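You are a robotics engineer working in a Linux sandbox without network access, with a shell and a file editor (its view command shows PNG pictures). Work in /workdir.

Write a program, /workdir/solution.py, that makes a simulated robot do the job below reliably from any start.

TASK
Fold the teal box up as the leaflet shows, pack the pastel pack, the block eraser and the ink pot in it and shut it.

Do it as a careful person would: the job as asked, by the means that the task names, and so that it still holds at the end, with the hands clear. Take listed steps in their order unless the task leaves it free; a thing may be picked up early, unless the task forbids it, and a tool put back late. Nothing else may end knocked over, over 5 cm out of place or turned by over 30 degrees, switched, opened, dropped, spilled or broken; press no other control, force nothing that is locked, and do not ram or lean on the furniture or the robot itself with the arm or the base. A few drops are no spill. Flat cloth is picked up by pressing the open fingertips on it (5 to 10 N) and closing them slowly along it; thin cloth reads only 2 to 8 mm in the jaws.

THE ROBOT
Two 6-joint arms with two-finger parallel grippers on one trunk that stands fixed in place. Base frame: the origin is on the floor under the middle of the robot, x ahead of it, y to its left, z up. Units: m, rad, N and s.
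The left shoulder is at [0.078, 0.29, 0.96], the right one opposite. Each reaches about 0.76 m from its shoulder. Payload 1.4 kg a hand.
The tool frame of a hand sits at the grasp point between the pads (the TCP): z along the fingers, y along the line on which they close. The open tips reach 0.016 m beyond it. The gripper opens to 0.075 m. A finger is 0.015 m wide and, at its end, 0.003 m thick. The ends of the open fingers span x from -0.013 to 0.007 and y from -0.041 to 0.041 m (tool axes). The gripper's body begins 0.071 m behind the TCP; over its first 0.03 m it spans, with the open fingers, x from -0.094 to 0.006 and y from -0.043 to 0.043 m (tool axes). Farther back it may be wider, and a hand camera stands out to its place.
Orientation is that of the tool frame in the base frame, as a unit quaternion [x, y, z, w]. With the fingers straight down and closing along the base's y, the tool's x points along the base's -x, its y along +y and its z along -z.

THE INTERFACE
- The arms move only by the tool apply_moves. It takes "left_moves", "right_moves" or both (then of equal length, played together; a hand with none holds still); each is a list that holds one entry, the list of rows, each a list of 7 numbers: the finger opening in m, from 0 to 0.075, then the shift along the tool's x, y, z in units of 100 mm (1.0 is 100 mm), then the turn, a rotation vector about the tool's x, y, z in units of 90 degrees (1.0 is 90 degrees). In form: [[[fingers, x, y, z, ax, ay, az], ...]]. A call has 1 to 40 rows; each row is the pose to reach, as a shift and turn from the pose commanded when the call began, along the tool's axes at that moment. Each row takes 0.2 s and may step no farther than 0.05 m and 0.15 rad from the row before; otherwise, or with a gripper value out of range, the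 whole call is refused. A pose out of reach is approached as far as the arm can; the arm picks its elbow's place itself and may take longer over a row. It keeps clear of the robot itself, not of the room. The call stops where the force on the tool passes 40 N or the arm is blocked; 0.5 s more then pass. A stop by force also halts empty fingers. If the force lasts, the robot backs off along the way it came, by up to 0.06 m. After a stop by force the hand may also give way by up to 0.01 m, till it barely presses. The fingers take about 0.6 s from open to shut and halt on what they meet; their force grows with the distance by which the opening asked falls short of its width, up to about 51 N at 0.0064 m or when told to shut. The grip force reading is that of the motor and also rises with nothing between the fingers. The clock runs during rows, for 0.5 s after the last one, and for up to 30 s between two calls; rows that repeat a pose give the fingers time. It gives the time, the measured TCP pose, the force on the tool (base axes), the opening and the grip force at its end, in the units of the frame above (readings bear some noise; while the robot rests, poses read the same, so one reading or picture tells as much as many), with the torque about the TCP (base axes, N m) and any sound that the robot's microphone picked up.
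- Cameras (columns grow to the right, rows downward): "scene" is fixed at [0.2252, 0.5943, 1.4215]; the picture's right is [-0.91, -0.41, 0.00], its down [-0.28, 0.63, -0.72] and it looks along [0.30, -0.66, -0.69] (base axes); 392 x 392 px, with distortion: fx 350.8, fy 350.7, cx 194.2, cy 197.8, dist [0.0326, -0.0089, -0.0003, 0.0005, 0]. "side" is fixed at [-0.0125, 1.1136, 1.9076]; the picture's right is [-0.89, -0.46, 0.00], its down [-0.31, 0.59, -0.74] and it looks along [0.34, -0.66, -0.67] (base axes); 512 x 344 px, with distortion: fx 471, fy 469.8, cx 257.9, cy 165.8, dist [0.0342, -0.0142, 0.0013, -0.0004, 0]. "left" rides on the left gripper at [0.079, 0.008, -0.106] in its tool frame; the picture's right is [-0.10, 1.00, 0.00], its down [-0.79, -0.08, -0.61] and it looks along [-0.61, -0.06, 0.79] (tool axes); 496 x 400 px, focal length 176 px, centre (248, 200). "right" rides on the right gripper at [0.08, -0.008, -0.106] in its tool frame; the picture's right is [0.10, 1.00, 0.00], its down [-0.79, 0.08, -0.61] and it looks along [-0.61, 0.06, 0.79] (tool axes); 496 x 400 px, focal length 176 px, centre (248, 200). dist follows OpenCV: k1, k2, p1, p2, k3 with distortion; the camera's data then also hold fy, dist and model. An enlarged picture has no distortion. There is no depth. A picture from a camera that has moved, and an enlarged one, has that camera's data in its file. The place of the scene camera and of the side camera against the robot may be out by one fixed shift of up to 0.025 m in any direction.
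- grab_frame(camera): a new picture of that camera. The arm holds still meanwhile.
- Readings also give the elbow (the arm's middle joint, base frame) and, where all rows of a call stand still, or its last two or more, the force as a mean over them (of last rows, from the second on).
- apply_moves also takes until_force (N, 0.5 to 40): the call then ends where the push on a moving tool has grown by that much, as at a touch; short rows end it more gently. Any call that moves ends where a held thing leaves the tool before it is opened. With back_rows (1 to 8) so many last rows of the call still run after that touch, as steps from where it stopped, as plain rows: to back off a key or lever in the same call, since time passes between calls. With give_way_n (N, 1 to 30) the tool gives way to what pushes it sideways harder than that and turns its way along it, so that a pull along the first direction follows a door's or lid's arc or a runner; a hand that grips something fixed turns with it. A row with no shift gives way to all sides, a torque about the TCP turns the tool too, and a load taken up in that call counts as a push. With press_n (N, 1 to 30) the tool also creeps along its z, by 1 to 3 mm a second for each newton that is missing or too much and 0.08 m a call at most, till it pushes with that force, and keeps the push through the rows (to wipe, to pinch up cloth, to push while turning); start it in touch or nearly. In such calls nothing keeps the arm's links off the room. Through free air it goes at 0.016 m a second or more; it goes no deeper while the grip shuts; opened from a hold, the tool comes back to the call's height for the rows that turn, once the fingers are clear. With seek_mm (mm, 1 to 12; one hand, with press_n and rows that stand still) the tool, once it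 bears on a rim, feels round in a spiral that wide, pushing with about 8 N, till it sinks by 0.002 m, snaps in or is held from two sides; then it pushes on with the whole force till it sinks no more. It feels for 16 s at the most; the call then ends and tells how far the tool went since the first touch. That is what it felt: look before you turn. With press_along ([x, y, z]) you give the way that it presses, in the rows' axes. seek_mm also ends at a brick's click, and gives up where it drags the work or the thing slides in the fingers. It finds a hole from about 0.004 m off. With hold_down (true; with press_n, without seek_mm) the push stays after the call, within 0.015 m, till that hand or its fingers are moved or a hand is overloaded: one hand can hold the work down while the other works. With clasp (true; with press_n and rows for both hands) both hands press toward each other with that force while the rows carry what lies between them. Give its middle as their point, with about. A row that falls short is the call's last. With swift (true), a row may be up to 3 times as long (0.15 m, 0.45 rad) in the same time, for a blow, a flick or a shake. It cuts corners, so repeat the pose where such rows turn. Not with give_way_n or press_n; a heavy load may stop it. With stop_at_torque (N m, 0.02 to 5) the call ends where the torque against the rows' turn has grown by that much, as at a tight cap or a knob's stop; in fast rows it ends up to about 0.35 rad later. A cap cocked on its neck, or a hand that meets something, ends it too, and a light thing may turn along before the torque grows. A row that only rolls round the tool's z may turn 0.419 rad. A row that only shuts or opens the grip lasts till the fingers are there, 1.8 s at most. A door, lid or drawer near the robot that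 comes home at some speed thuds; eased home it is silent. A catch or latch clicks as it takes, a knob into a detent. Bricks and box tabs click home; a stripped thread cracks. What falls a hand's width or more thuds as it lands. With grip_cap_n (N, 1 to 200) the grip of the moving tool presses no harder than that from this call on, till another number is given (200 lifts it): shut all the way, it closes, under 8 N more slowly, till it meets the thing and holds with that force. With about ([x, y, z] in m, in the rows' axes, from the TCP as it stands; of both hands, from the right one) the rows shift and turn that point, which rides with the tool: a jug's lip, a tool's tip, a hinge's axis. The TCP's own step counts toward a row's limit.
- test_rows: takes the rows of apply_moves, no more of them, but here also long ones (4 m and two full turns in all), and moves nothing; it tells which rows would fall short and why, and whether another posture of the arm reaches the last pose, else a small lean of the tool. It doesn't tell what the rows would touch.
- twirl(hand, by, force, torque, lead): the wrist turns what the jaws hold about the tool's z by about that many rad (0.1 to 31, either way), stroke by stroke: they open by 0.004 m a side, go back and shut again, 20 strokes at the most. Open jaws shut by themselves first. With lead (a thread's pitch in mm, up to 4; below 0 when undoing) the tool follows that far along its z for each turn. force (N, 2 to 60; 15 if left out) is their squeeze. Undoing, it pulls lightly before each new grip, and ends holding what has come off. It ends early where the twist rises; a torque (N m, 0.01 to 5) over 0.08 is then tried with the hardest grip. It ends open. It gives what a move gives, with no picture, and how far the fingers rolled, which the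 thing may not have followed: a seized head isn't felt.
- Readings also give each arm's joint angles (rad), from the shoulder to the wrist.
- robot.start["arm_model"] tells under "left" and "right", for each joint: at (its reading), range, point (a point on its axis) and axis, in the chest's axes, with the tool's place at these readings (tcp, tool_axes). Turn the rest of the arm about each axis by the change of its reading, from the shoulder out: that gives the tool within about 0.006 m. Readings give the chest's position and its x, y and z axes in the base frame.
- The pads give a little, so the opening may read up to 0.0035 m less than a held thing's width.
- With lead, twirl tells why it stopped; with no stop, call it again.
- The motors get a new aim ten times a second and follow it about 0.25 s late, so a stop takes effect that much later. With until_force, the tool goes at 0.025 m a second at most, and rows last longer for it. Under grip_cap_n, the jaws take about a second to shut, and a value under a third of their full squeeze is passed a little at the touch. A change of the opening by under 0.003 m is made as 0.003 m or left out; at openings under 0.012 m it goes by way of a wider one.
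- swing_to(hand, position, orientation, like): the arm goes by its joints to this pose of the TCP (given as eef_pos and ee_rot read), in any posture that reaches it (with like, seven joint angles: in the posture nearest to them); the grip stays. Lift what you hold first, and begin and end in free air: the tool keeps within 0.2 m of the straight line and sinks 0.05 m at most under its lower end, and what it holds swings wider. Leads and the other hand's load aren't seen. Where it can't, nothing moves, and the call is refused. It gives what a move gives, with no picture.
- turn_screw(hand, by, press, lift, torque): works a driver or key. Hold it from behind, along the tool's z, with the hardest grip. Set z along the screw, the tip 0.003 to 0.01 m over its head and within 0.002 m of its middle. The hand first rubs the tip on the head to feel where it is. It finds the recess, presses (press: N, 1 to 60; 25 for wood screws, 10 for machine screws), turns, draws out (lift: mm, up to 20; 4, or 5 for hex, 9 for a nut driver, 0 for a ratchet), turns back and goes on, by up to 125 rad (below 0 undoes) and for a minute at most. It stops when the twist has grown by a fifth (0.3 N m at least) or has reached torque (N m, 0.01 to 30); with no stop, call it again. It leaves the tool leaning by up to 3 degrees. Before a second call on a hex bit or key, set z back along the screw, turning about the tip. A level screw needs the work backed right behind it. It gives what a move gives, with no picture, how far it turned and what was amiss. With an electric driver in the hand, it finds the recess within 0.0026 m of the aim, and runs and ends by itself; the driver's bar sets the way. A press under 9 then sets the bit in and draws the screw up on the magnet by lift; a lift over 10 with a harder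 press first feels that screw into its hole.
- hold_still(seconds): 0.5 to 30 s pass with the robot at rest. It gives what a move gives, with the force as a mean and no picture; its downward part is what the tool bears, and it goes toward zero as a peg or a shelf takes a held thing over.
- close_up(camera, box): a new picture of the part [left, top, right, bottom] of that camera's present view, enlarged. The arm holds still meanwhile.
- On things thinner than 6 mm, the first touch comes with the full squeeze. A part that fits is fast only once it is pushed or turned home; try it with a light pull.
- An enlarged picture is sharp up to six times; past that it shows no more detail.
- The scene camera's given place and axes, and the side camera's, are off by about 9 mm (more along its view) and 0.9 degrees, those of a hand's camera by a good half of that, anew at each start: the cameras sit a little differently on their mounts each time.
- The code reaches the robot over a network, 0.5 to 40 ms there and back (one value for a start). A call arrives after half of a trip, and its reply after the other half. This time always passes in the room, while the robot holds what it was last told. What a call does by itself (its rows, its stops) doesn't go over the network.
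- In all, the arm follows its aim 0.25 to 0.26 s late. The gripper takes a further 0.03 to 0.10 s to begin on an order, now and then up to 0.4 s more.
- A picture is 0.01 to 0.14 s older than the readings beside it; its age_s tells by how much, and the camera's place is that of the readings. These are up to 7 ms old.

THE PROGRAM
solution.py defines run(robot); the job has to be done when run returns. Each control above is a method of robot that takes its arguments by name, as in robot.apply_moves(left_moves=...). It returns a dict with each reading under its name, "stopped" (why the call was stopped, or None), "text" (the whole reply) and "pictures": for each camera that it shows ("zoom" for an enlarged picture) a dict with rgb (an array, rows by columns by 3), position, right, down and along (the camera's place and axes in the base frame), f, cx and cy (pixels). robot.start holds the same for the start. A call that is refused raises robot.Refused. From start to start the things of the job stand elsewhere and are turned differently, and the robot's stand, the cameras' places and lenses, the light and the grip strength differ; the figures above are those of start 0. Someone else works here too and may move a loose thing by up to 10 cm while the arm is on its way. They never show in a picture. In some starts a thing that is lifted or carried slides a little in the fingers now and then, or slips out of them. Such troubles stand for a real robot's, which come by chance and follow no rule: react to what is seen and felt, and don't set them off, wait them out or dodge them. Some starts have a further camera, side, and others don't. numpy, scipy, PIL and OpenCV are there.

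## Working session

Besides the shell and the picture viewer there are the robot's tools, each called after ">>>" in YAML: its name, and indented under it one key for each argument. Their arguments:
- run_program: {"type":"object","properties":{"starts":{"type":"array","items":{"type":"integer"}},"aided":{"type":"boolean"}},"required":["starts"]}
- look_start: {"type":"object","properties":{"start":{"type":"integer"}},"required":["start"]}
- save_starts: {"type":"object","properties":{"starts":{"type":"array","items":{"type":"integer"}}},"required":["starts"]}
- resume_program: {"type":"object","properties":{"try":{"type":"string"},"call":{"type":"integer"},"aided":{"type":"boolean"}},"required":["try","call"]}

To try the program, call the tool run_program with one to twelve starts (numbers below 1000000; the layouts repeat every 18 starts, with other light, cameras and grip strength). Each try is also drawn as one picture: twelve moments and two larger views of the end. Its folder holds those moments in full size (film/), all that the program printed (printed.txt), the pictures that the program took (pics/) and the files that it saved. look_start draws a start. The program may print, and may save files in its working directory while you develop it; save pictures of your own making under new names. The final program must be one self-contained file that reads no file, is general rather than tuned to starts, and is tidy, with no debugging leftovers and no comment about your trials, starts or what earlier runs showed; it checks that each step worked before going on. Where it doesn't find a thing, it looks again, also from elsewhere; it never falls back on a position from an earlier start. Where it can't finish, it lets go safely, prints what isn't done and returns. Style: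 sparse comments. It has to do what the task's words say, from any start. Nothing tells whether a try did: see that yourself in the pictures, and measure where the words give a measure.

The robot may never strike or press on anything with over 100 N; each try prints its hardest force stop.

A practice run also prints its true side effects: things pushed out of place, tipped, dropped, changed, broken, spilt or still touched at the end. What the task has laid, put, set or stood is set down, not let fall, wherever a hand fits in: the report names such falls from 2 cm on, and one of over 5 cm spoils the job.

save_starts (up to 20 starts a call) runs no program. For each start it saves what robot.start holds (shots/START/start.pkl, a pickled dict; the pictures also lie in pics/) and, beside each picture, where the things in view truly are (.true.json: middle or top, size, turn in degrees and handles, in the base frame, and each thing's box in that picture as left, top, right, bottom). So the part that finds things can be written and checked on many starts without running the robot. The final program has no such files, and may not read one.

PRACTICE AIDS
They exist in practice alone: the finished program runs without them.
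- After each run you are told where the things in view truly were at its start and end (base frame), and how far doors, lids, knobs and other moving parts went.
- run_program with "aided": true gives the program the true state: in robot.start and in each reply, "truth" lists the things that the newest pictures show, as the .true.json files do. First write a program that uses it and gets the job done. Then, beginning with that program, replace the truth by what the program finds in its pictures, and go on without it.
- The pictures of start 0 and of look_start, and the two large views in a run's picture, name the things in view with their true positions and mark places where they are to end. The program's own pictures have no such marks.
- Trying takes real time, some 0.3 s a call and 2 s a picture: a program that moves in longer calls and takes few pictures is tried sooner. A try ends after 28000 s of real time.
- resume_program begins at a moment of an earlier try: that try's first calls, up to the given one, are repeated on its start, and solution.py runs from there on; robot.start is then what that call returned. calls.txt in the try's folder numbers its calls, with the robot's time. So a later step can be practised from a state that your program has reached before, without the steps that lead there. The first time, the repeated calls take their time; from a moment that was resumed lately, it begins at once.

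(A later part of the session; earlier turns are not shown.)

View /workdir/tmp/a.png

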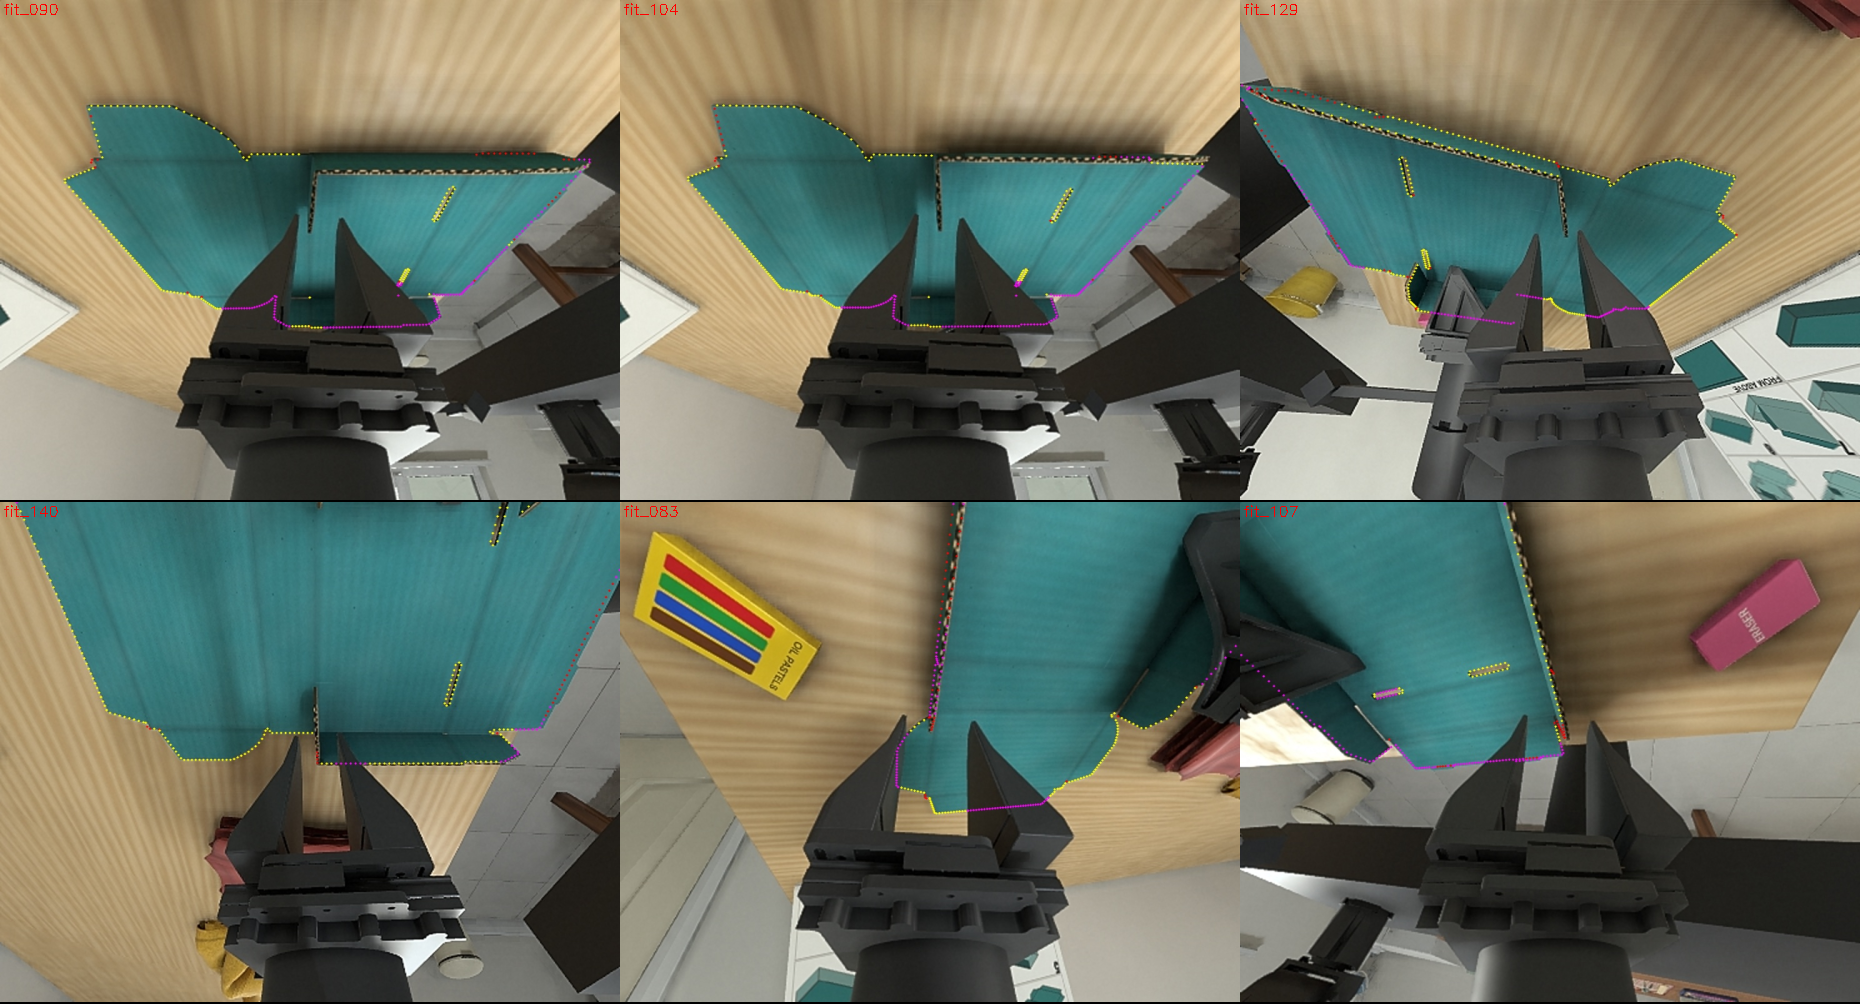

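```bash
cd /workdir; wc -l src/*.py; cat src/a_math.py src/b_model.py
```

```text
   61 src/a_math.py
  178 src/b_model.py
  215 src/c_arm.py
  227 src/d_cell.py
  191 src/e_job.py
   64 src/h_dev.py
  936 total
"""Folds the teal mailer box, packs three things in it and shuts it.

Most places are given in the box's frame: origin under the middle of its floor,
U toward the lid, V to the left, UP upward. Lengths are in m, angles in degrees.
"""
import itertools

import cv2
import numpy as np
from scipy.ndimage import map_coordinates
from scipy.spatial.transform import Rotation

U, V, UP = np.eye(3)
ZERO = np.zeros(3)
DOWN = np.diag([-1.0, 1.0, -1.0])


class Trouble(Exception):
    """A step can't go on as planned."""


def vec(*values):
    return np.array(values, float)


def norm(x):
    return np.linalg.norm(x, axis=-1)


def turn(axis, degrees):
    (x, y, z), t = axis, np.radians(degrees)
    k = np.array([[0, -z, y], [z, 0, -x], [-y, x, 0]])
    return np.eye(3) + np.sin(t) * k + (1 - np.cos(t)) * k @ k


def rotvec(R):
    return Rotation.from_matrix(R).as_rotvec()


def slerp(A, B, t):
    return A @ Rotation.from_rotvec(rotvec(A.T @ B) * t).as_matrix()


def frame(R, p):
    T = np.eye(4)
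    T[:3, :3], T[:3, 3] = R, p
    return T


def apply(T, points):
    return points @ T[:3, :3].T + T[:3, 3]


def bearing(x, y):
    return np.degrees(np.arctan2(y, x))


def wrap(degrees, period=360):
    return (degrees + period / 2) % period - period / 2


# ---------------------------------------------------------------- the blank

HALF = 0.0015
SIDES = {1: 'left ', -1: 'right '}
SLOT = np.array([(-60, 37.5), (-55.3, 37.5), (-55.3, 74.5), (-60, 74.5)]) / 1e3


def cut_pattern():
    """Each panel's parent, hinge (point and axis) and outline on the flat blank, in mm."""
    panels = {}
    for name, parent, u0, v0, u1, v1 in [
            ('floor', None, -64, 101.5, 64, 101.5), ('front', 'floor', -64, 102.5, -107.3, 102.5),
            ('top', 'front', -107.3, 98.5, -113.7, 98.5), ('inner', 'top', -113.7, 98, -153.8, 98),
            ('back', 'floor', 64, 101.5, 107.3, 101.5), ('lid', 'back', 107.3, 97, 225, 97),
            ('flap', 'lid', 225, 91, 257, 80.5)]:
        panels[name] = parent, (u0, 0), -np.sign(u0) * V, [(u0, v0), (u1, v1), (u1, -v1), (u0, -v0)]
    for s, n in SIDES.items():
        for name, parent, (u, v), axis, outline in [
                ('side', 'floor', (0, 101.5), s * U, [(-60.5, 101.5), (-60.5, 145), (60.5, 145), (60.5, 101.5)]),
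                ('front ear', n + 'side', (-60.5, 124), V,
                 [(-60.5, 105), (-115, 105), (-115, 133), (-95, 143), (-60.5, 143)]),
                ('back ear', n + 'side', (60.5, 124), -V,
                 [(60.5, 105), (60.5, 143), (90, 143), (108.5, 133), (108.5, 105)]),
                ('tab', 'inner', (-153.8, 56), V, [(-153.8, 39), (-156.8, 41), (-156.8, 72), (-153.8, 74)]),
                ('wing', 'lid', (170, 97), s * U,
                 [(110.7, 97), (114, 105.5), (121, 114.3), (133, 123.7), (149, 131.5), (201, 131.5), (215, 97)])]:
            panels[n + name] = parent, (u, s * v), axis, [(a, s * b) for a, b in outline]
    return panels


def inside(points, polygon):
    edge = np.roll(polygon, -1, 0) - polygon
    normal = np.c_[-edge[:, 1], edge[:, 0]]
    return (points @ normal.T >= (normal * polygon).sum(1)).all(-1)


def anticlockwise(polygon):
    (x, y), (nx, ny) = polygon.T, np.roll(polygon, -1, 0).T
    return polygon if (x * ny - y * nx).sum() > 0 else polygon[::-1]


class Blank:
    """The jointed model of the box and the edges of it that a camera sees."""

    def __init__(self):
        panels = cut_pattern()
        self.names = list(panels)
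        self.parent = {k: p[0] for k, p in panels.items()}
        self.pivot = {k: vec(*p[1], 0) / 1e3 for k, p in panels.items()}
        self.axis = {k: p[2] for k, p in panels.items()}
        self.polygon = {k: anticlockwise(np.array(p[3]) / 1e3) for k, p in panels.items()}
        slots = [('floor', anticlockwise(SLOT * [1, s])[::-1]) for s in SIDES]
        samples = []
        for name, polygon in list(self.polygon.items()) + slots:
            joined = [self.polygon[k] for k in self.names if self.parent[k] == name or self.parent[name] == k]
            for a, b in zip(polygon, np.roll(polygon, -1, 0)):
                count, along = max(1, int(norm(b - a) / 0.004)), (b - a) / norm(b - a)
                for p in a + np.outer((np.arange(count) + 0.5) / count, b - a):
                    crease = any(inside(p + 2e-4 * vec(along[1], -along[0]), other) for other in joined)
                    samples.append([*p, 0, *along, 0, self.names.index(name), not crease])
        samples = np.array(samples)
        self.point, self.along = samples[:, :3], samples[:, 3:6]
        self.owner, self.cut = samples[:, 6].astype(int), samples[:, 7] > 0

    def frames(self, angles):
        out = {'floor': frame(np.eye(3), HALF * UP)}
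        for name in self.names[1:]:
            R, pivot = turn(self.axis[name], angles.get(name, 0)), self.pivot[name]
            out[name] = out[self.parent[name]] @ frame(R, pivot - R @ pivot)
        return out

    def stack(self, angles):
        return np.array(list(self.frames(angles).values()))

    def branch(self, names):
        """Which panels move with these hinges."""
        moved = set(names)
        for name in self.names:
            if self.parent[name] in moved:
                moved.add(name)
        return np.array([name in moved for name in self.names])

    def cloud(self, angles):
        T = self.stack(angles)[self.owner]
        return np.einsum('nij,nj->ni', T[:, :3, :3], self.point) + T[:, :3, 3]

    def depth(self, frames, rays, skip):
        depth = np.full(len(rays), np.inf)
        for i, (T, polygon) in enumerate(zip(frames, self.polygon.values())):
            R, t = T[:3, :3], T[:3, 3]
            normal = R[:, 2] * -np.sign(R[:, 2] @ t)
            k = (t @ normal + HALF) / np.minimum(rays @ normal, -1e-9)
            hit = inside((rays * k[:, None] - t) @ R[:, :2], polygon) & (k > 0) & (skip != i)
            depth[hit] = np.minimum(depth[hit], k[hit])
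        return depth

    def outline(self, T, angles, focal):
        """Where teal ends in a view: panel, place on it, place before the camera, outward direction."""
        frames = T @ self.stack(angles)
        R = frames[self.owner, :3, :3]
        P = np.einsum('nij,nj->ni', R, self.point) + frames[self.owner, :3, 3]
        along, normal = np.einsum('nij,nj->ni', R, self.along), R[:, :, 2]
        out, distance = np.cross(along, normal), norm(P)
        ray = P / distance[:, None]
        facing = -(normal * ray).sum(1)
        across = np.cross(along, ray)
        across *= (np.sign((across * out).sum(1)) / (norm(across) + 1e-9))[:, None]
        shift = HALF * np.where(self.cut[:, None], normal * np.sign(facing)[:, None], across)
        P, pixel = P + shift, distance[:, None] / focal
        seen = self.depth(frames, P - 1.5 * pixel * across, self.owner) > 1 - 0.001 / distance
        behind = self.depth(frames, P + 2 * pixel * across, self.owner)
        bare_edge = self.cut & (-(out * ray).sum(1) * 2 * HALF > 0.7 * pixel[:, 0]) & (behind > 1 + 0.002 / distance)
        keep = seen & (P[:, 2] > 0.02) & (abs(facing) > 0.08) & (bare_edge | np.isinf(behind))
        local = self.point[keep] + np.einsum('nji,nj->ni', R[keep], shift[keep])
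        return self.owner[keep], local, P[keep], across[keep]


class View:
    """A picture with its lens."""

    def __init__(self, picture):
        self.rgb, self.focal = picture['rgb'], picture['f']
        self.centre = vec(picture['cx'], picture['cy']) - 0.5
        self.scale = vec(self.focal, picture.get('fy', self.focal))
        self.bend = picture.get('dist', [0, 0])
        axes = np.array([picture['right'], picture['down'], picture['along']]).T
        self.pose = frame(Rotation.from_matrix(axes).as_matrix(), picture['position'])
        self.smooth = cv2.GaussianBlur(self.rgb.astype('f4'), (0, 0), 0.6)
        self.grey = self.smooth.mean(2)
        self.tint = self.smooth[..., 1:].mean(2) - self.smooth[..., 0]
        self.teal = self.tint / (self.grey + 20)
        card = self.teal > 0.35
        level = np.median(self.grey[card]) if card.sum() > 50 else 100
        dull = ((abs(self.teal) < 0.17) | (self.grey < 0.36 * level) & (self.teal < 0.3)).astype('u1')
        self.blocked = cv2.dilate(cv2.morphologyEx(dull, cv2.MORPH_OPEN, np.ones((5, 5))), np.ones((5, 5))) > 0

    def pixel(self, P):
        x = P[..., :2] / np.maximum(P[..., 2:], 1e-3)
        r2 = np.minimum((x * x).sum(-1, keepdims=True), 1)
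        return x * (1 + self.bend[0] * r2 + self.bend[1] * r2 * r2) * self.scale + self.centre

    def edges(self, P, across, reach):
        """Seeks the nearest end of teal across each point, within reach pixels."""
        at = self.pixel(P)
        way = self.pixel(P + 1e-4 * across) - at
        way /= norm(way)[:, None] + 1e-12
        size = np.array(self.teal.shape[::-1])
        col, row = np.clip(np.round(at).astype(int), 0, size - 1).T
        usable = (at > 3).all(1) & (at < size - 4).all(1) & ~self.blocked[row, col]
        steps = np.arange(-reach - 2, reach + 2.1, 0.5)
        lines = (at[:, None] + steps[None, :, None] * way[:, None]).transpose(2, 0, 1)[::-1]
        teal, tint = (map_coordinates(a, lines, order=1, mode='nearest') for a in (self.teal, self.tint))
        drop = tint[:, 3:-5] - tint[:, 5:-3]
        good = (teal[:, :-8] > 0.3) & (teal[:, 1:-7] - teal[:, 7:-1] > 0.25)
        good &= map_coordinates(self.blocked, lines[:, :, 4:-4], order=0, mode='nearest') == 0
        good[:, 1:-1] &= (drop[:, 1:-1] >= drop[:, :-2]) & (drop[:, 1:-1] > drop[:, 2:])
        good[:, [0, -1]] = False
        i, j = np.arange(len(at)), np.argmin(np.where(good, abs(steps[4:-4]), 1e3), 1).clip(1, drop.shape[1] - 2)
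        a, b, c = drop[i, j - 1], drop[i, j], drop[i, j + 1]
        off = steps[4:-4][j] + 0.25 * np.clip((c - a) / np.maximum(2 * b - a - c, 1e-6), -1, 1)
        return at, way, off, usable, usable & good[i, j]

    def fingertip(self, guess, reach=22, zoom=4):
        grey = cv2.GaussianBlur(self.rgb.astype('f4').max(2), (0, 0), 0.5)
        patch = cv2.getRectSubPix(grey, (2 * reach, 2 * reach), tuple(map(float, guess)))
        patch = cv2.resize(patch, None, fx=zoom, fy=zoom, interpolation=cv2.INTER_CUBIC)
        band = reach * zoom // 2
        dark, light = np.percentile(patch[-band:], 12), np.median(patch[:band])
        count, label = cv2.connectedComponents((patch < dark + min(0.5 * (light - dark), 45)).astype('u1'))
        rooted = np.bincount(label[-1], minlength=count)
        rooted[0] = 0
        rows, cols = np.nonzero(label == rooted.argmax())
        if light < 1.35 * dark + 10 or rooted.max() == 0 or rows.min() < 2:
            return None
        end = rows < rows.min() + 0.16 * band
        return guess + vec(cols[end].mean() + 0.5, rows.min()) / zoom - reach
```

```bash
cd /workdir; cat src/c_arm.py
```

```text
# ---------------------------------------------------------------- the arms

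JOINTS = [0, 1, 3, 4, 5, 6]
STIFFNESS = vec(80, 80, 80, 10, 10, 10)
FRICTION = vec(3.5, 20, 11, 14, 12, 10) / 1e3
JOLT = vec(8, 12, 18, 25, 25, 20) / 1e3
TIP = 0.016
EASE = dict(push=ZERO, twist=ZERO, bias=np.zeros(6))


class Chain:
    """One arm's kinematics."""

    def __init__(self, model, chest):
        self.rest, self.limits, self.point, self.axis = (
            np.array(model[key])[JOINTS] for key in ('at', 'range', 'point', 'axis'))
        self.point += chest
        self.axis /= norm(self.axis)[:, None]
        self.tcp = np.array(model['tcp']) + chest
        self.tool = Rotation.from_matrix(np.array(model['tool_axes']).T).as_matrix()

    def forward(self, q):
        """The TCP's place, axes and Jacobian."""
        R, t, points, axes = np.eye(3), ZERO, [], []
        for point, axis, angle in zip(self.point, self.axis, np.degrees(q - self.rest)):
            points.append(R @ point + t)
            axes.append(R @ axis)
            R = R @ turn(axis, angle)
            t = points[-1] - R @ point
        p = R @ self.tcp + t
        return p, R @ self.tool, np.c_[np.cross(axes, p - points), axes].T

    def inverse(self, p, R, q, margin):
        weight = vec(1, 1, 1, 0.2, 0.2, 0.2)
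        for _ in range(25):
            at, axes, J = self.forward(q)
            miss = np.r_[p - at, rotvec(R @ axes.T)] * weight
            if norm(miss) < 2e-5:
                break
            J = J * weight[:, None]
            step = J.T @ np.linalg.solve(J @ J.T + 1e-4 * np.eye(6), miss)
            q, before = np.clip(q + step * min(1, 0.6 / abs(step).max()), *(self.limits + [margin, -margin]).T), q
            if abs(q - before).max() < 1e-5:
                break
        return q if norm(miss) < 1e-3 else None


class Hand:
    """One arm. Its soft joints are led by the load and the friction they have to overcome."""

    def __init__(self, cell, name, start):
        self.cell, self.name, self.side = cell, name, 1 if name == 'left' else -1
        self.chain = Chain(start['arm_model'][name], np.array(start['chest position']))
        self.read(start)
        self.finger, self.gap, self.grip = 0, self.opening, None
        self.resume()
        self.mount = np.linalg.inv(self.sent) @ View(start['pictures'][name]).pose
        self.looked_from = np.zeros(9)

    def read(self, reply):
        R = Rotation.from_quat(reply[self.name + '_ee_rot']).as_matrix()
        self.tool = frame(R, reply[self.name + '_eef_pos'])
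        self.q = np.array(reply[self.name + '_joint angles'])[JOINTS]
        exact = self.chain.inverse(self.tool[:3, 3], R, self.q, -0.1)
        self.q = self.q if exact is None else exact
        self.opening = reply[self.name + '_opening']

    def resume(self):
        """Starts afresh from where the hand is."""
        self.sent, self.told, self.aim = self.tool, self.q, self.q
        self.way, self.bias, self.push, self.twist = np.zeros(6), np.zeros(6), ZERO, ZERO

    def point(self, gap):
        """The working point: between the fingertips, or the inner face of one."""
        return vec(0, self.finger * gap / 2, TIP)

    def place(self, q, gap):
        p, R, J = self.chain.forward(q + self.cell.offset(self))
        T = np.linalg.inv(self.cell.box())
        lever = R @ self.point(gap)
        J = np.r_[T[:3, :3] @ (J[:3] + np.cross(J[3:].T, lever).T), T[:3, :3] @ J[3:]]
        return apply(T, p + lever), T[:3, :3] @ R, J

    @property
    def at(self):
        return self.place(self.q, self.opening)[0]

    @property
    def goal(self):
        return self.place(self.aim, self.gap)[:2]

    def solve(self, p, R, gap=0, near=None, margin=0.04):
        box, offset = self.cell.box(), self.cell.offset(self)
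        p, R = apply(box, p - R @ self.point(gap)), box[:3, :3] @ R
        if near is None:
            near = self.chain.rest.copy()
            near[5] = 0
            here, axes, J = self.chain.forward(near)
            shoulder = self.chain.point[0]
            swing = bearing(*(p - shoulder)[:2]) - bearing(*(here - shoulder)[:2])
            near[0] += np.radians(swing) * J[5, 0]
            near[5] = np.radians(wrap(bearing(*R[:2, 1]) - bearing(*axes[:2, 1]) - swing)) * J[5, 5]
        q = self.chain.inverse(p, R, near + offset, margin)
        return None if q is None else q - offset

    def lead(self, q, gap, bias, push, twist):
        load = self.place(q, gap)[2].T @ np.r_[push, twist] / STIFFNESS
        return np.clip(q + self.way * FRICTION + bias + load, *(self.chain.limits + [0.02, -0.02]).T)

    def rows_for(self, stop):
        p, R = self.goal
        to, axes = self.place(stop['q'], self.gap)[:2] if 'q' in stop else (stop.get('p', p), stop.get('R', R))
        return int(np.ceil(max(stop.get('rows', 1), norm(to - p) / stop.get('pace', 0.04),
                               norm(rotvec(R.T @ axes)) / 0.135, abs(stop.get('gap', self.gap) - self.gap) / 0.026,
                               norm(stop.get('push', self.push) - self.push) / 4)))

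    def expand(self, stop, count):
        """Joint commands that lead to a stop: p and R or q, gap, grip, push and twist."""
        (p, R), first, commands = self.goal, self.aim, []
        self.grip = stop.get('grip', self.grip)
        for t in np.arange(1, count + 1) / count:
            gap, *load = (old + t * (stop.get(key, old) - old) for key, old in (
                ('gap', self.gap), ('bias', self.bias), ('push', self.push), ('twist', self.twist)))
            if 'q' in stop:
                q = first + t * (stop['q'] - first)
            else:
                q = self.solve(p + t * (stop.get('p', p) - p), slerp(R, stop.get('R', R), t), gap, self.aim)
            if q is None:
                raise Trouble(f'the {self.name} hand does not reach')
            self.way, self.aim = np.clip(self.way + (q - self.aim) / 0.003, -1, 1), q
            commands.append(np.r_[self.lead(q, gap, *load), gap if self.grip is None else self.grip])
        self.gap, (self.bias, self.push, self.twist) = gap, load
        return commands

    def rows(self, commands):
        back, rows = np.linalg.inv(self.sent), []
        for command in commands:
            p, R, _ = self.chain.forward(command[:6])
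            self.sent, self.told = frame(R, p), command[:6]
            T = back @ self.sent
            rows.append([float(np.clip(command[6], 0, 0.075)), *(T[:3, 3] * 10).tolist(),
                         *(rotvec(T[:3, :3]) * 2 / np.pi).tolist()])
        return [rows]

    def go(self, *stops, **options):
        return self.cell.play({self: stops}, **options)

    def reaches(self, poses, gap=0, margin=0.1):
        q = None
        for p, R in poses:
            q = self.solve(p, R, gap, q, margin)
            if q is None:
                return False
        return True

    def above(self, p, R, gap, near):
        """The lowest way out of a pose that clears the box."""
        rise = max(0, self.cell.height() + 0.03 - p[2])
        home = apply(np.linalg.inv(self.cell.box()), self.chain.point[0]) - p
        for share in 0, 0.3, 0.6, 1:
            up = p + rise * (UP + share * home * [1, 1, 0] / norm(home[:2]))
            q = self.solve(up, R, gap, near)
            if q is not None:
                return up, q
        raise Trouble(f'the {self.name} hand does not reach')

    def leave(self):
        """Stops that take the load off and lift the hand clear."""
        stops = [EASE] if norm(self.push) + norm(self.twist) + norm(self.bias) else []
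        up, q = self.above(*self.goal, self.gap, self.aim)
        return stops + [dict(p=up)] * int(norm(q - self.aim) > 0.005)

    def route(self, p, R, gap, finger=0):
        self.finger = finger
        q = self.solve(p, R, gap)
        if q is None:
            raise Trouble(f'the {self.name} hand does not reach')
        return self.leave() + [dict(q=self.above(p, R, gap, q)[1], gap=gap, grip=None), dict(p=p, R=R, pace=0.03)]

    def parked(self):
        self.finger, back = 0, np.linalg.inv(self.cell.box())
        return self.solve(apply(back, vec(0.28, self.side * 0.4, 0.98)), back[:3, :3] @ DOWN)

    def park(self):
        if norm(self.aim - self.parked()) > 0.3:
            self.go(*self.leave(), dict(q=self.parked(), grip=None))

    def settle(self, within=0.003):
        """Works the hand onto its goal in free air."""
        for _ in range(3):
            p, _, J = self.place(self.aim, self.opening)
            miss = self.aim - self.q
            log('  settle', self.name[0], '%.1f' % (norm(self.at - p) * 1e3), mm(miss), ints(self.way)) if D.verbose else 0  #D
            if norm(self.at - p) < within and abs(miss).max() < 0.04:
                return
            off = abs(miss) * np.maximum(norm(J[:3].T), 0.05) > within / 3
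            self.bias = self.bias + 0.6 * miss * (off & (miss * self.way > 0))
            self.way = np.where(off, np.sign(miss), self.way)
            self.go(dict(q=self.aim))

    def catch_up(self, free=None, gain=0.8):
        """Leans harder on the joints that trail; along the direction free, the goal gives way instead."""
        if free is not None:
            p, R = self.goal
            q = self.solve(p + free * ((self.at - p) @ free), R, self.gap, self.aim)
            self.aim = self.aim if q is None else q
        return np.clip(self.bias + gain * (self.aim - self.q), -2.5 * JOLT, 2.5 * JOLT)

    def feel(self):
        """The push that the working point exerts, from how far the joints are held back."""
        J = self.place(self.q, self.opening)[2]
        strain = (self.told - self.q - self.way * FRICTION) / JOLT
        return np.linalg.lstsq((J[:3] / STIFFNESS / JOLT).T, strain, rcond=None)[0]
```

```bash
cd /workdir; cat src/d_cell.py
```

```text
# ---------------------------------------------------------------- the work cell

LASTING = np.radians(vec(1.5, 2.5, 2.5, 3, 3, 3))
LOCAL = np.radians(vec(0.3, 0.5, 0.6, 1, 0.8, 0.8))


class Cell:
    """Both arms and the box, with a running estimate of the box's place and of the arms' reading errors."""

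    def __init__(self, robot):
        self.robot, self.blank, self.angles, self.leeway = robot, Blank(), {}, {}
        # State: box x, y, z, yaw; then each arm's lasting and local joint errors.
        self.state = np.r_[0.4, 0.1, 0.74, 0, np.zeros(24)]
        self.doubt = np.diag(np.r_[0.05, 0.05, 0.005, 0.1, LASTING, LOCAL, LASTING, LOCAL] ** 2)
        self.hands = {s: Hand(self, name.strip(), robot.start) for s, name in SIDES.items()}

    def call(self, control, **arguments):
        reply = getattr(self.robot, control)(**arguments)
        for hand in self.hands.values():
            if hand.name + '_eef_pos' in reply:
                hand.read(reply)
        note(self, control, reply)  #D
        return reply

    def box(self, state=None):
        state = self.state if state is None else state
        return frame(turn(UP, np.degrees(state[3])), state[:3])

    def errors(self, hand):
        first = 4 if hand.side > 0 else 16
        return np.arange(first, first + 6), np.arange(first + 6, first + 12)

    def offset(self, hand):
        return self.state[np.array(self.errors(hand))].sum(0)

    def unsettle(self, distance, degrees):
        """The box may have moved by about this much."""
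        self.doubt[[0, 1, 3], [0, 1, 3]] += vec(distance, distance, np.radians(degrees)) ** 2

    def anchor(self, hand, q):
        """Swings a hand to these joint angles, which also makes the commanded pose known."""
        p, R, _ = hand.chain.forward(q)
        self.call('swing_to', hand=hand.name, position=p.tolist(),
                  orientation=Rotation.from_matrix(R).as_quat().tolist(), like=np.insert(q, 2, 0).tolist())
        hand.resume()
        hand.sent, hand.told = frame(R, p), q

    def height(self):
        return max(self.blank.cloud(self.angles)[:, 2].max(), 0.06)

    def play(self, ways, **options):
        """Leads the hands through their stops, together."""
        before = {hand: dict(vars(hand)) for hand in ways}
        commands = {hand: [np.r_[hand.told, 0]] for hand in ways}
        try:
            for stops in itertools.zip_longest(*ways.values(), fillvalue={}):
                count = max(hand.rows_for(stop) for hand, stop in zip(ways, stops))
                for hand, stop in zip(ways, stops):
                    commands[hand] += hand.expand(stop, count)
        except Trouble:
            for hand in ways:
                vars(hand).update(before[hand])
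            raise
        splits = np.max([np.ceil(self.strides(hand, commands[hand])) for hand in ways], 0).clip(1).astype(int)
        for hand, c in commands.items():
            commands[hand] = [np.r_[(a + (b - a) * (i + 1) / n)[:6], b[6]]
                              for a, b, n in zip(c, c[1:], splits) for i in range(n)]
        for i in range(0, splits.sum(), 40):
            moves = {hand.name + '_moves': hand.rows(commands[hand][i:i + 40]) for hand in ways}
            reply = self.call('apply_moves', **moves, **options)
            if reply['stopped'] or 'out of reach' in reply['text']:
                for hand in ways:
                    hand.resume()
                raise Trouble('a move was cut short')
        return reply

    @staticmethod
    def strides(hand, commands):
        """Each step as a share of the longest row."""
        poses = [hand.chain.forward(c[:6]) for c in commands]
        return [max(norm(b[0] - a[0]) / 0.048, norm(rotvec(a[1].T @ b[1])) / 0.144) for a, b in zip(poses, poses[1:])]

    def picture(self, camera):
        return View(self.call('grab_frame', camera=camera)['pictures'][camera])

    def camera(self, hand, x=None):
        """From the box's frame to the hand camera's; x holds a box place and joint errors."""
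        x = np.r_[self.state[:4], self.offset(hand)] if x is None else x
        p, R, _ = hand.chain.forward(hand.q + x[4:10])
        return np.linalg.inv(frame(R, p) @ hand.mount) @ self.box(x)

    def calibrate(self, hand, view):
        """Shifts the camera's mount so that the open fingertips lie where they show."""
        tips = np.array([[0.006, s * 0.0396, TIP] for s in SIDES])

        def shown(shift):
            return view.pixel(apply(np.linalg.inv(hand.mount), tips - shift)).ravel()

        seen, shift = [view.fingertip(guess) for guess in shown(ZERO).reshape(2, 2)], ZERO
        if any(tip is None for tip in seen):
            return False
        for _ in range(3):
            J = np.array([shown(shift + d) - shown(shift) for d in np.eye(3) * 1e-4]).T / 1e-4
            shift = shift + np.linalg.lstsq(J, np.ravel(seen) - shown(shift), rcond=None)[0]
        if norm(shift) > 0.02:
            return False
        hand.mount = frame(np.eye(3), shift) @ hand.mount
        return True

    def match(self, hand, view, x, doubt, angles, free, reaches, hidden=()):
        """Fits box place, joint errors (x) and the free hinges (name: doubt) to the edges in a view."""
        start = np.r_[self.state[:4], self.offset(hand), [angles.get(k, 0) for k in free]]
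        x, skip = np.r_[x, start[10:]], self.blank.branch(hidden)
        prior = np.diag(np.r_[np.zeros(10), [d ** -2.0 for d in free.values()]])
        prior[:10, :10] = np.linalg.inv(doubt)
        probes = np.diag(np.r_[np.full(10, 1e-5), np.full(len(free), 1e-2)])

        def model(x):
            return self.camera(hand, x), {**angles, **dict(zip(free, x[10:]))}

        def misses(x):
            T, folds = model(x)
            P = np.einsum('nij,nj->ni', (T @ self.blank.stack(folds))[owner, :3], local)
            return ((view.pixel(P) - goal) * way).sum(1)

        for reach in reaches:
            owner, local, P, across = self.blank.outline(*model(x), view.focal)
            at, way, off, usable, found = view.edges(P, across, reach)
            usable, found = usable & ~skip[owner], found & ~skip[owner]
            owner, local, way = owner[found], np.c_[local[found], np.ones(found.sum())], way[found]
            goal, blur = at[found] + off[found, None] * way, max(0.7, reach / 4)
            for _ in range(3):
                miss = misses(x)
                J = np.array([(misses(x + d) - miss) / d.sum() for d in probes]).T
                weight = 0.3 / (blur * (1 + (miss / blur) ** 2)) ** 2
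                information = J.T @ (J * weight[:, None]) + prior
                x = x - np.linalg.solve(information, J.T @ (weight * miss) + prior @ (x - start))
        hits = int((abs(misses(x)) < 1.5).sum())
        return dict(x=x[:10], angles=model(x)[1], doubt=np.linalg.inv(information), free=list(free), hits=hits,
                    share=hits / max(usable.sum(), 1))

    def agreement(self, hand, view, x, angles):
        _, _, P, across = self.blank.outline(self.camera(hand, x), angles, view.focal)
        _, _, off, usable, found = view.edges(P, across, 3)
        return (found * np.exp(-(off / 2) ** 2) - 0.35 * usable).sum()

    def fit(self, hand, view, ranges):
        """The best reading of a view, with the hinges in ranges anywhere between their bounds."""
        lasting, local = self.errors(hand)
        posture = np.r_[hand.q * [1, 1, 1, 1, 1, 0.5], hand.push / 15]
        kept = np.exp(-0.02 - norm(posture - hand.looked_from) / 0.8)
        self.state[local] *= kept
        self.doubt[local] *= kept
        self.doubt[:, local] *= kept
        self.doubt[local, local] += (1 - kept ** 2) * LOCAL ** 2
        hand.looked_from = posture
        pick = np.eye(28)[np.r_[0:4, lasting]] + np.r_[np.zeros((4, 28)), np.eye(28)[local]]
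        doubt = pick @ self.doubt @ pick.T
        angles = {**self.angles, **{k: np.clip(self.angles.get(k, 0), *r) for k, r in ranges.items()}}
        folded = {k: d for k, d in self.leeway.items() if k not in ranges}
        best = self.match(hand, view, pick @ self.state, doubt, angles, folded, (12, 8, 5, 3), ranges)
        shifts = [self.box()[:3, :3] @ d * k for k in (0.008, 0.018) for d in (U, -U, V, -V)]
        for shift in [None] + shifts:
            if best['share'] > 0.88 and best['hits'] > 100:
                break
            x, reaches = ((pick @ self.state, (30, 20, 12, 8, 5, 3)) if shift is None
                          else (best['x'] + np.r_[shift, np.zeros(7)], (12, 8, 5, 3)))
            best = max(best, self.match(hand, view, x, doubt, angles, folded, reaches, ranges), key=lambda f: f['hits'])
        for name, (low, high) in ranges.items():
            best['angles'][name] = max(np.linspace(low, high, int((high - low) / 3) + 2), key=lambda a: (
                self.agreement(hand, view, best['x'], {**best['angles'], name: a})))
        if ranges:
            best = self.match(hand, view, best['x'], doubt, best['angles'],
                              {**folded, **dict.fromkeys(ranges, 8)}, (5, 3, 3))
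        return dict(best, pick=pick, before=doubt)

    def accept(self, fit):
        pick, before = fit['pick'], fit['before']
        gain = self.doubt @ pick.T @ np.linalg.inv(before)
        self.state = self.state + gain @ (fit['x'] - pick @ self.state)
        self.doubt = self.doubt - gain @ (before - fit['doubt'][:10, :10]) @ gain.T
        self.doubt = (self.doubt + self.doubt.T) / 2
        self.angles = fit['angles']
        self.leeway.update(zip(fit['free'], np.hypot(np.diag(fit['doubt'])[10:] ** 0.5, 1.5).clip(2, 8)))

    def look(self, hand, ranges=None):
        view = self.picture(hand.name)
        seen(self, hand, view, ranges)  #D
        fit = self.fit(hand, view, ranges or {})
        good = fit['hits'] > 40 and fit['share'] > 0.55
        if good:
            self.accept(fit)
        report(self, hand, view, fit)  #D
        return good

    def top_view(self, view, T, layer, height=0.0, grid=0.005):
        """A layer of a view as seen from above in the base frame; T leads from there to the camera."""
        x, y = np.meshgrid(np.arange(0, 1, grid), np.arange(-0.5, 0.6, grid), indexing='ij')
        P = apply(T, np.stack([x, y, np.full_like(x, self.state[2] + height)], -1))
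        at = np.where(P[..., 2:] > 0.03, view.pixel(P), -9).astype('f4')
        return cv2.remap(layer.astype('f4'), at[..., 0], at[..., 1], cv2.INTER_LINEAR)

    def find_blank(self, hand, view):
        """Searches a whole view for the flat blank."""
        T = self.camera(hand) @ np.linalg.inv(self.box())
        votes = self.top_view(view, T, np.where(view.teal > 0.3, 1, -1) * ~view.blocked)
        votes, guesses = np.pad(votes, 60), []
        for yaw in range(-180, 180, 5):
            shape = np.zeros((121, 121), 'u1')
            for polygon in self.blank.polygon.values():
                cv2.fillPoly(shape, [np.round(polygon @ turn(UP, yaw)[:2, :2].T / 0.005 + 60).astype('i4')[:, ::-1]], 1)
            score = cv2.matchTemplate(votes, 2 * shape.astype('f4') - cv2.dilate(shape, np.ones((13, 13))), cv2.TM_CCORR)
            row, col = np.unravel_index(score.argmax(), score.shape)
            guesses.append((score.max(), row * 0.005, col * 0.005 - 0.5, yaw))
        best, fits = max(guesses), []
        self.unsettle(0.05, 6)
        for _, x, y, yaw in best, max(g for g in guesses if abs(wrap(g[3] - best[3])) > 120):
            self.state[[0, 1, 3]] = x, y, np.radians(yaw)
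            fits.append((self.fit(hand, view, {}), self.state[:4].copy()))
        fit, self.state[:4] = max(fits, key=lambda f: f[0]['hits'])
        good = fit['hits'] > 120 and fit['share'] > 0.65
        if good:
            self.accept(fit)
        report(self, hand, view, fit)  #D
        return good
```

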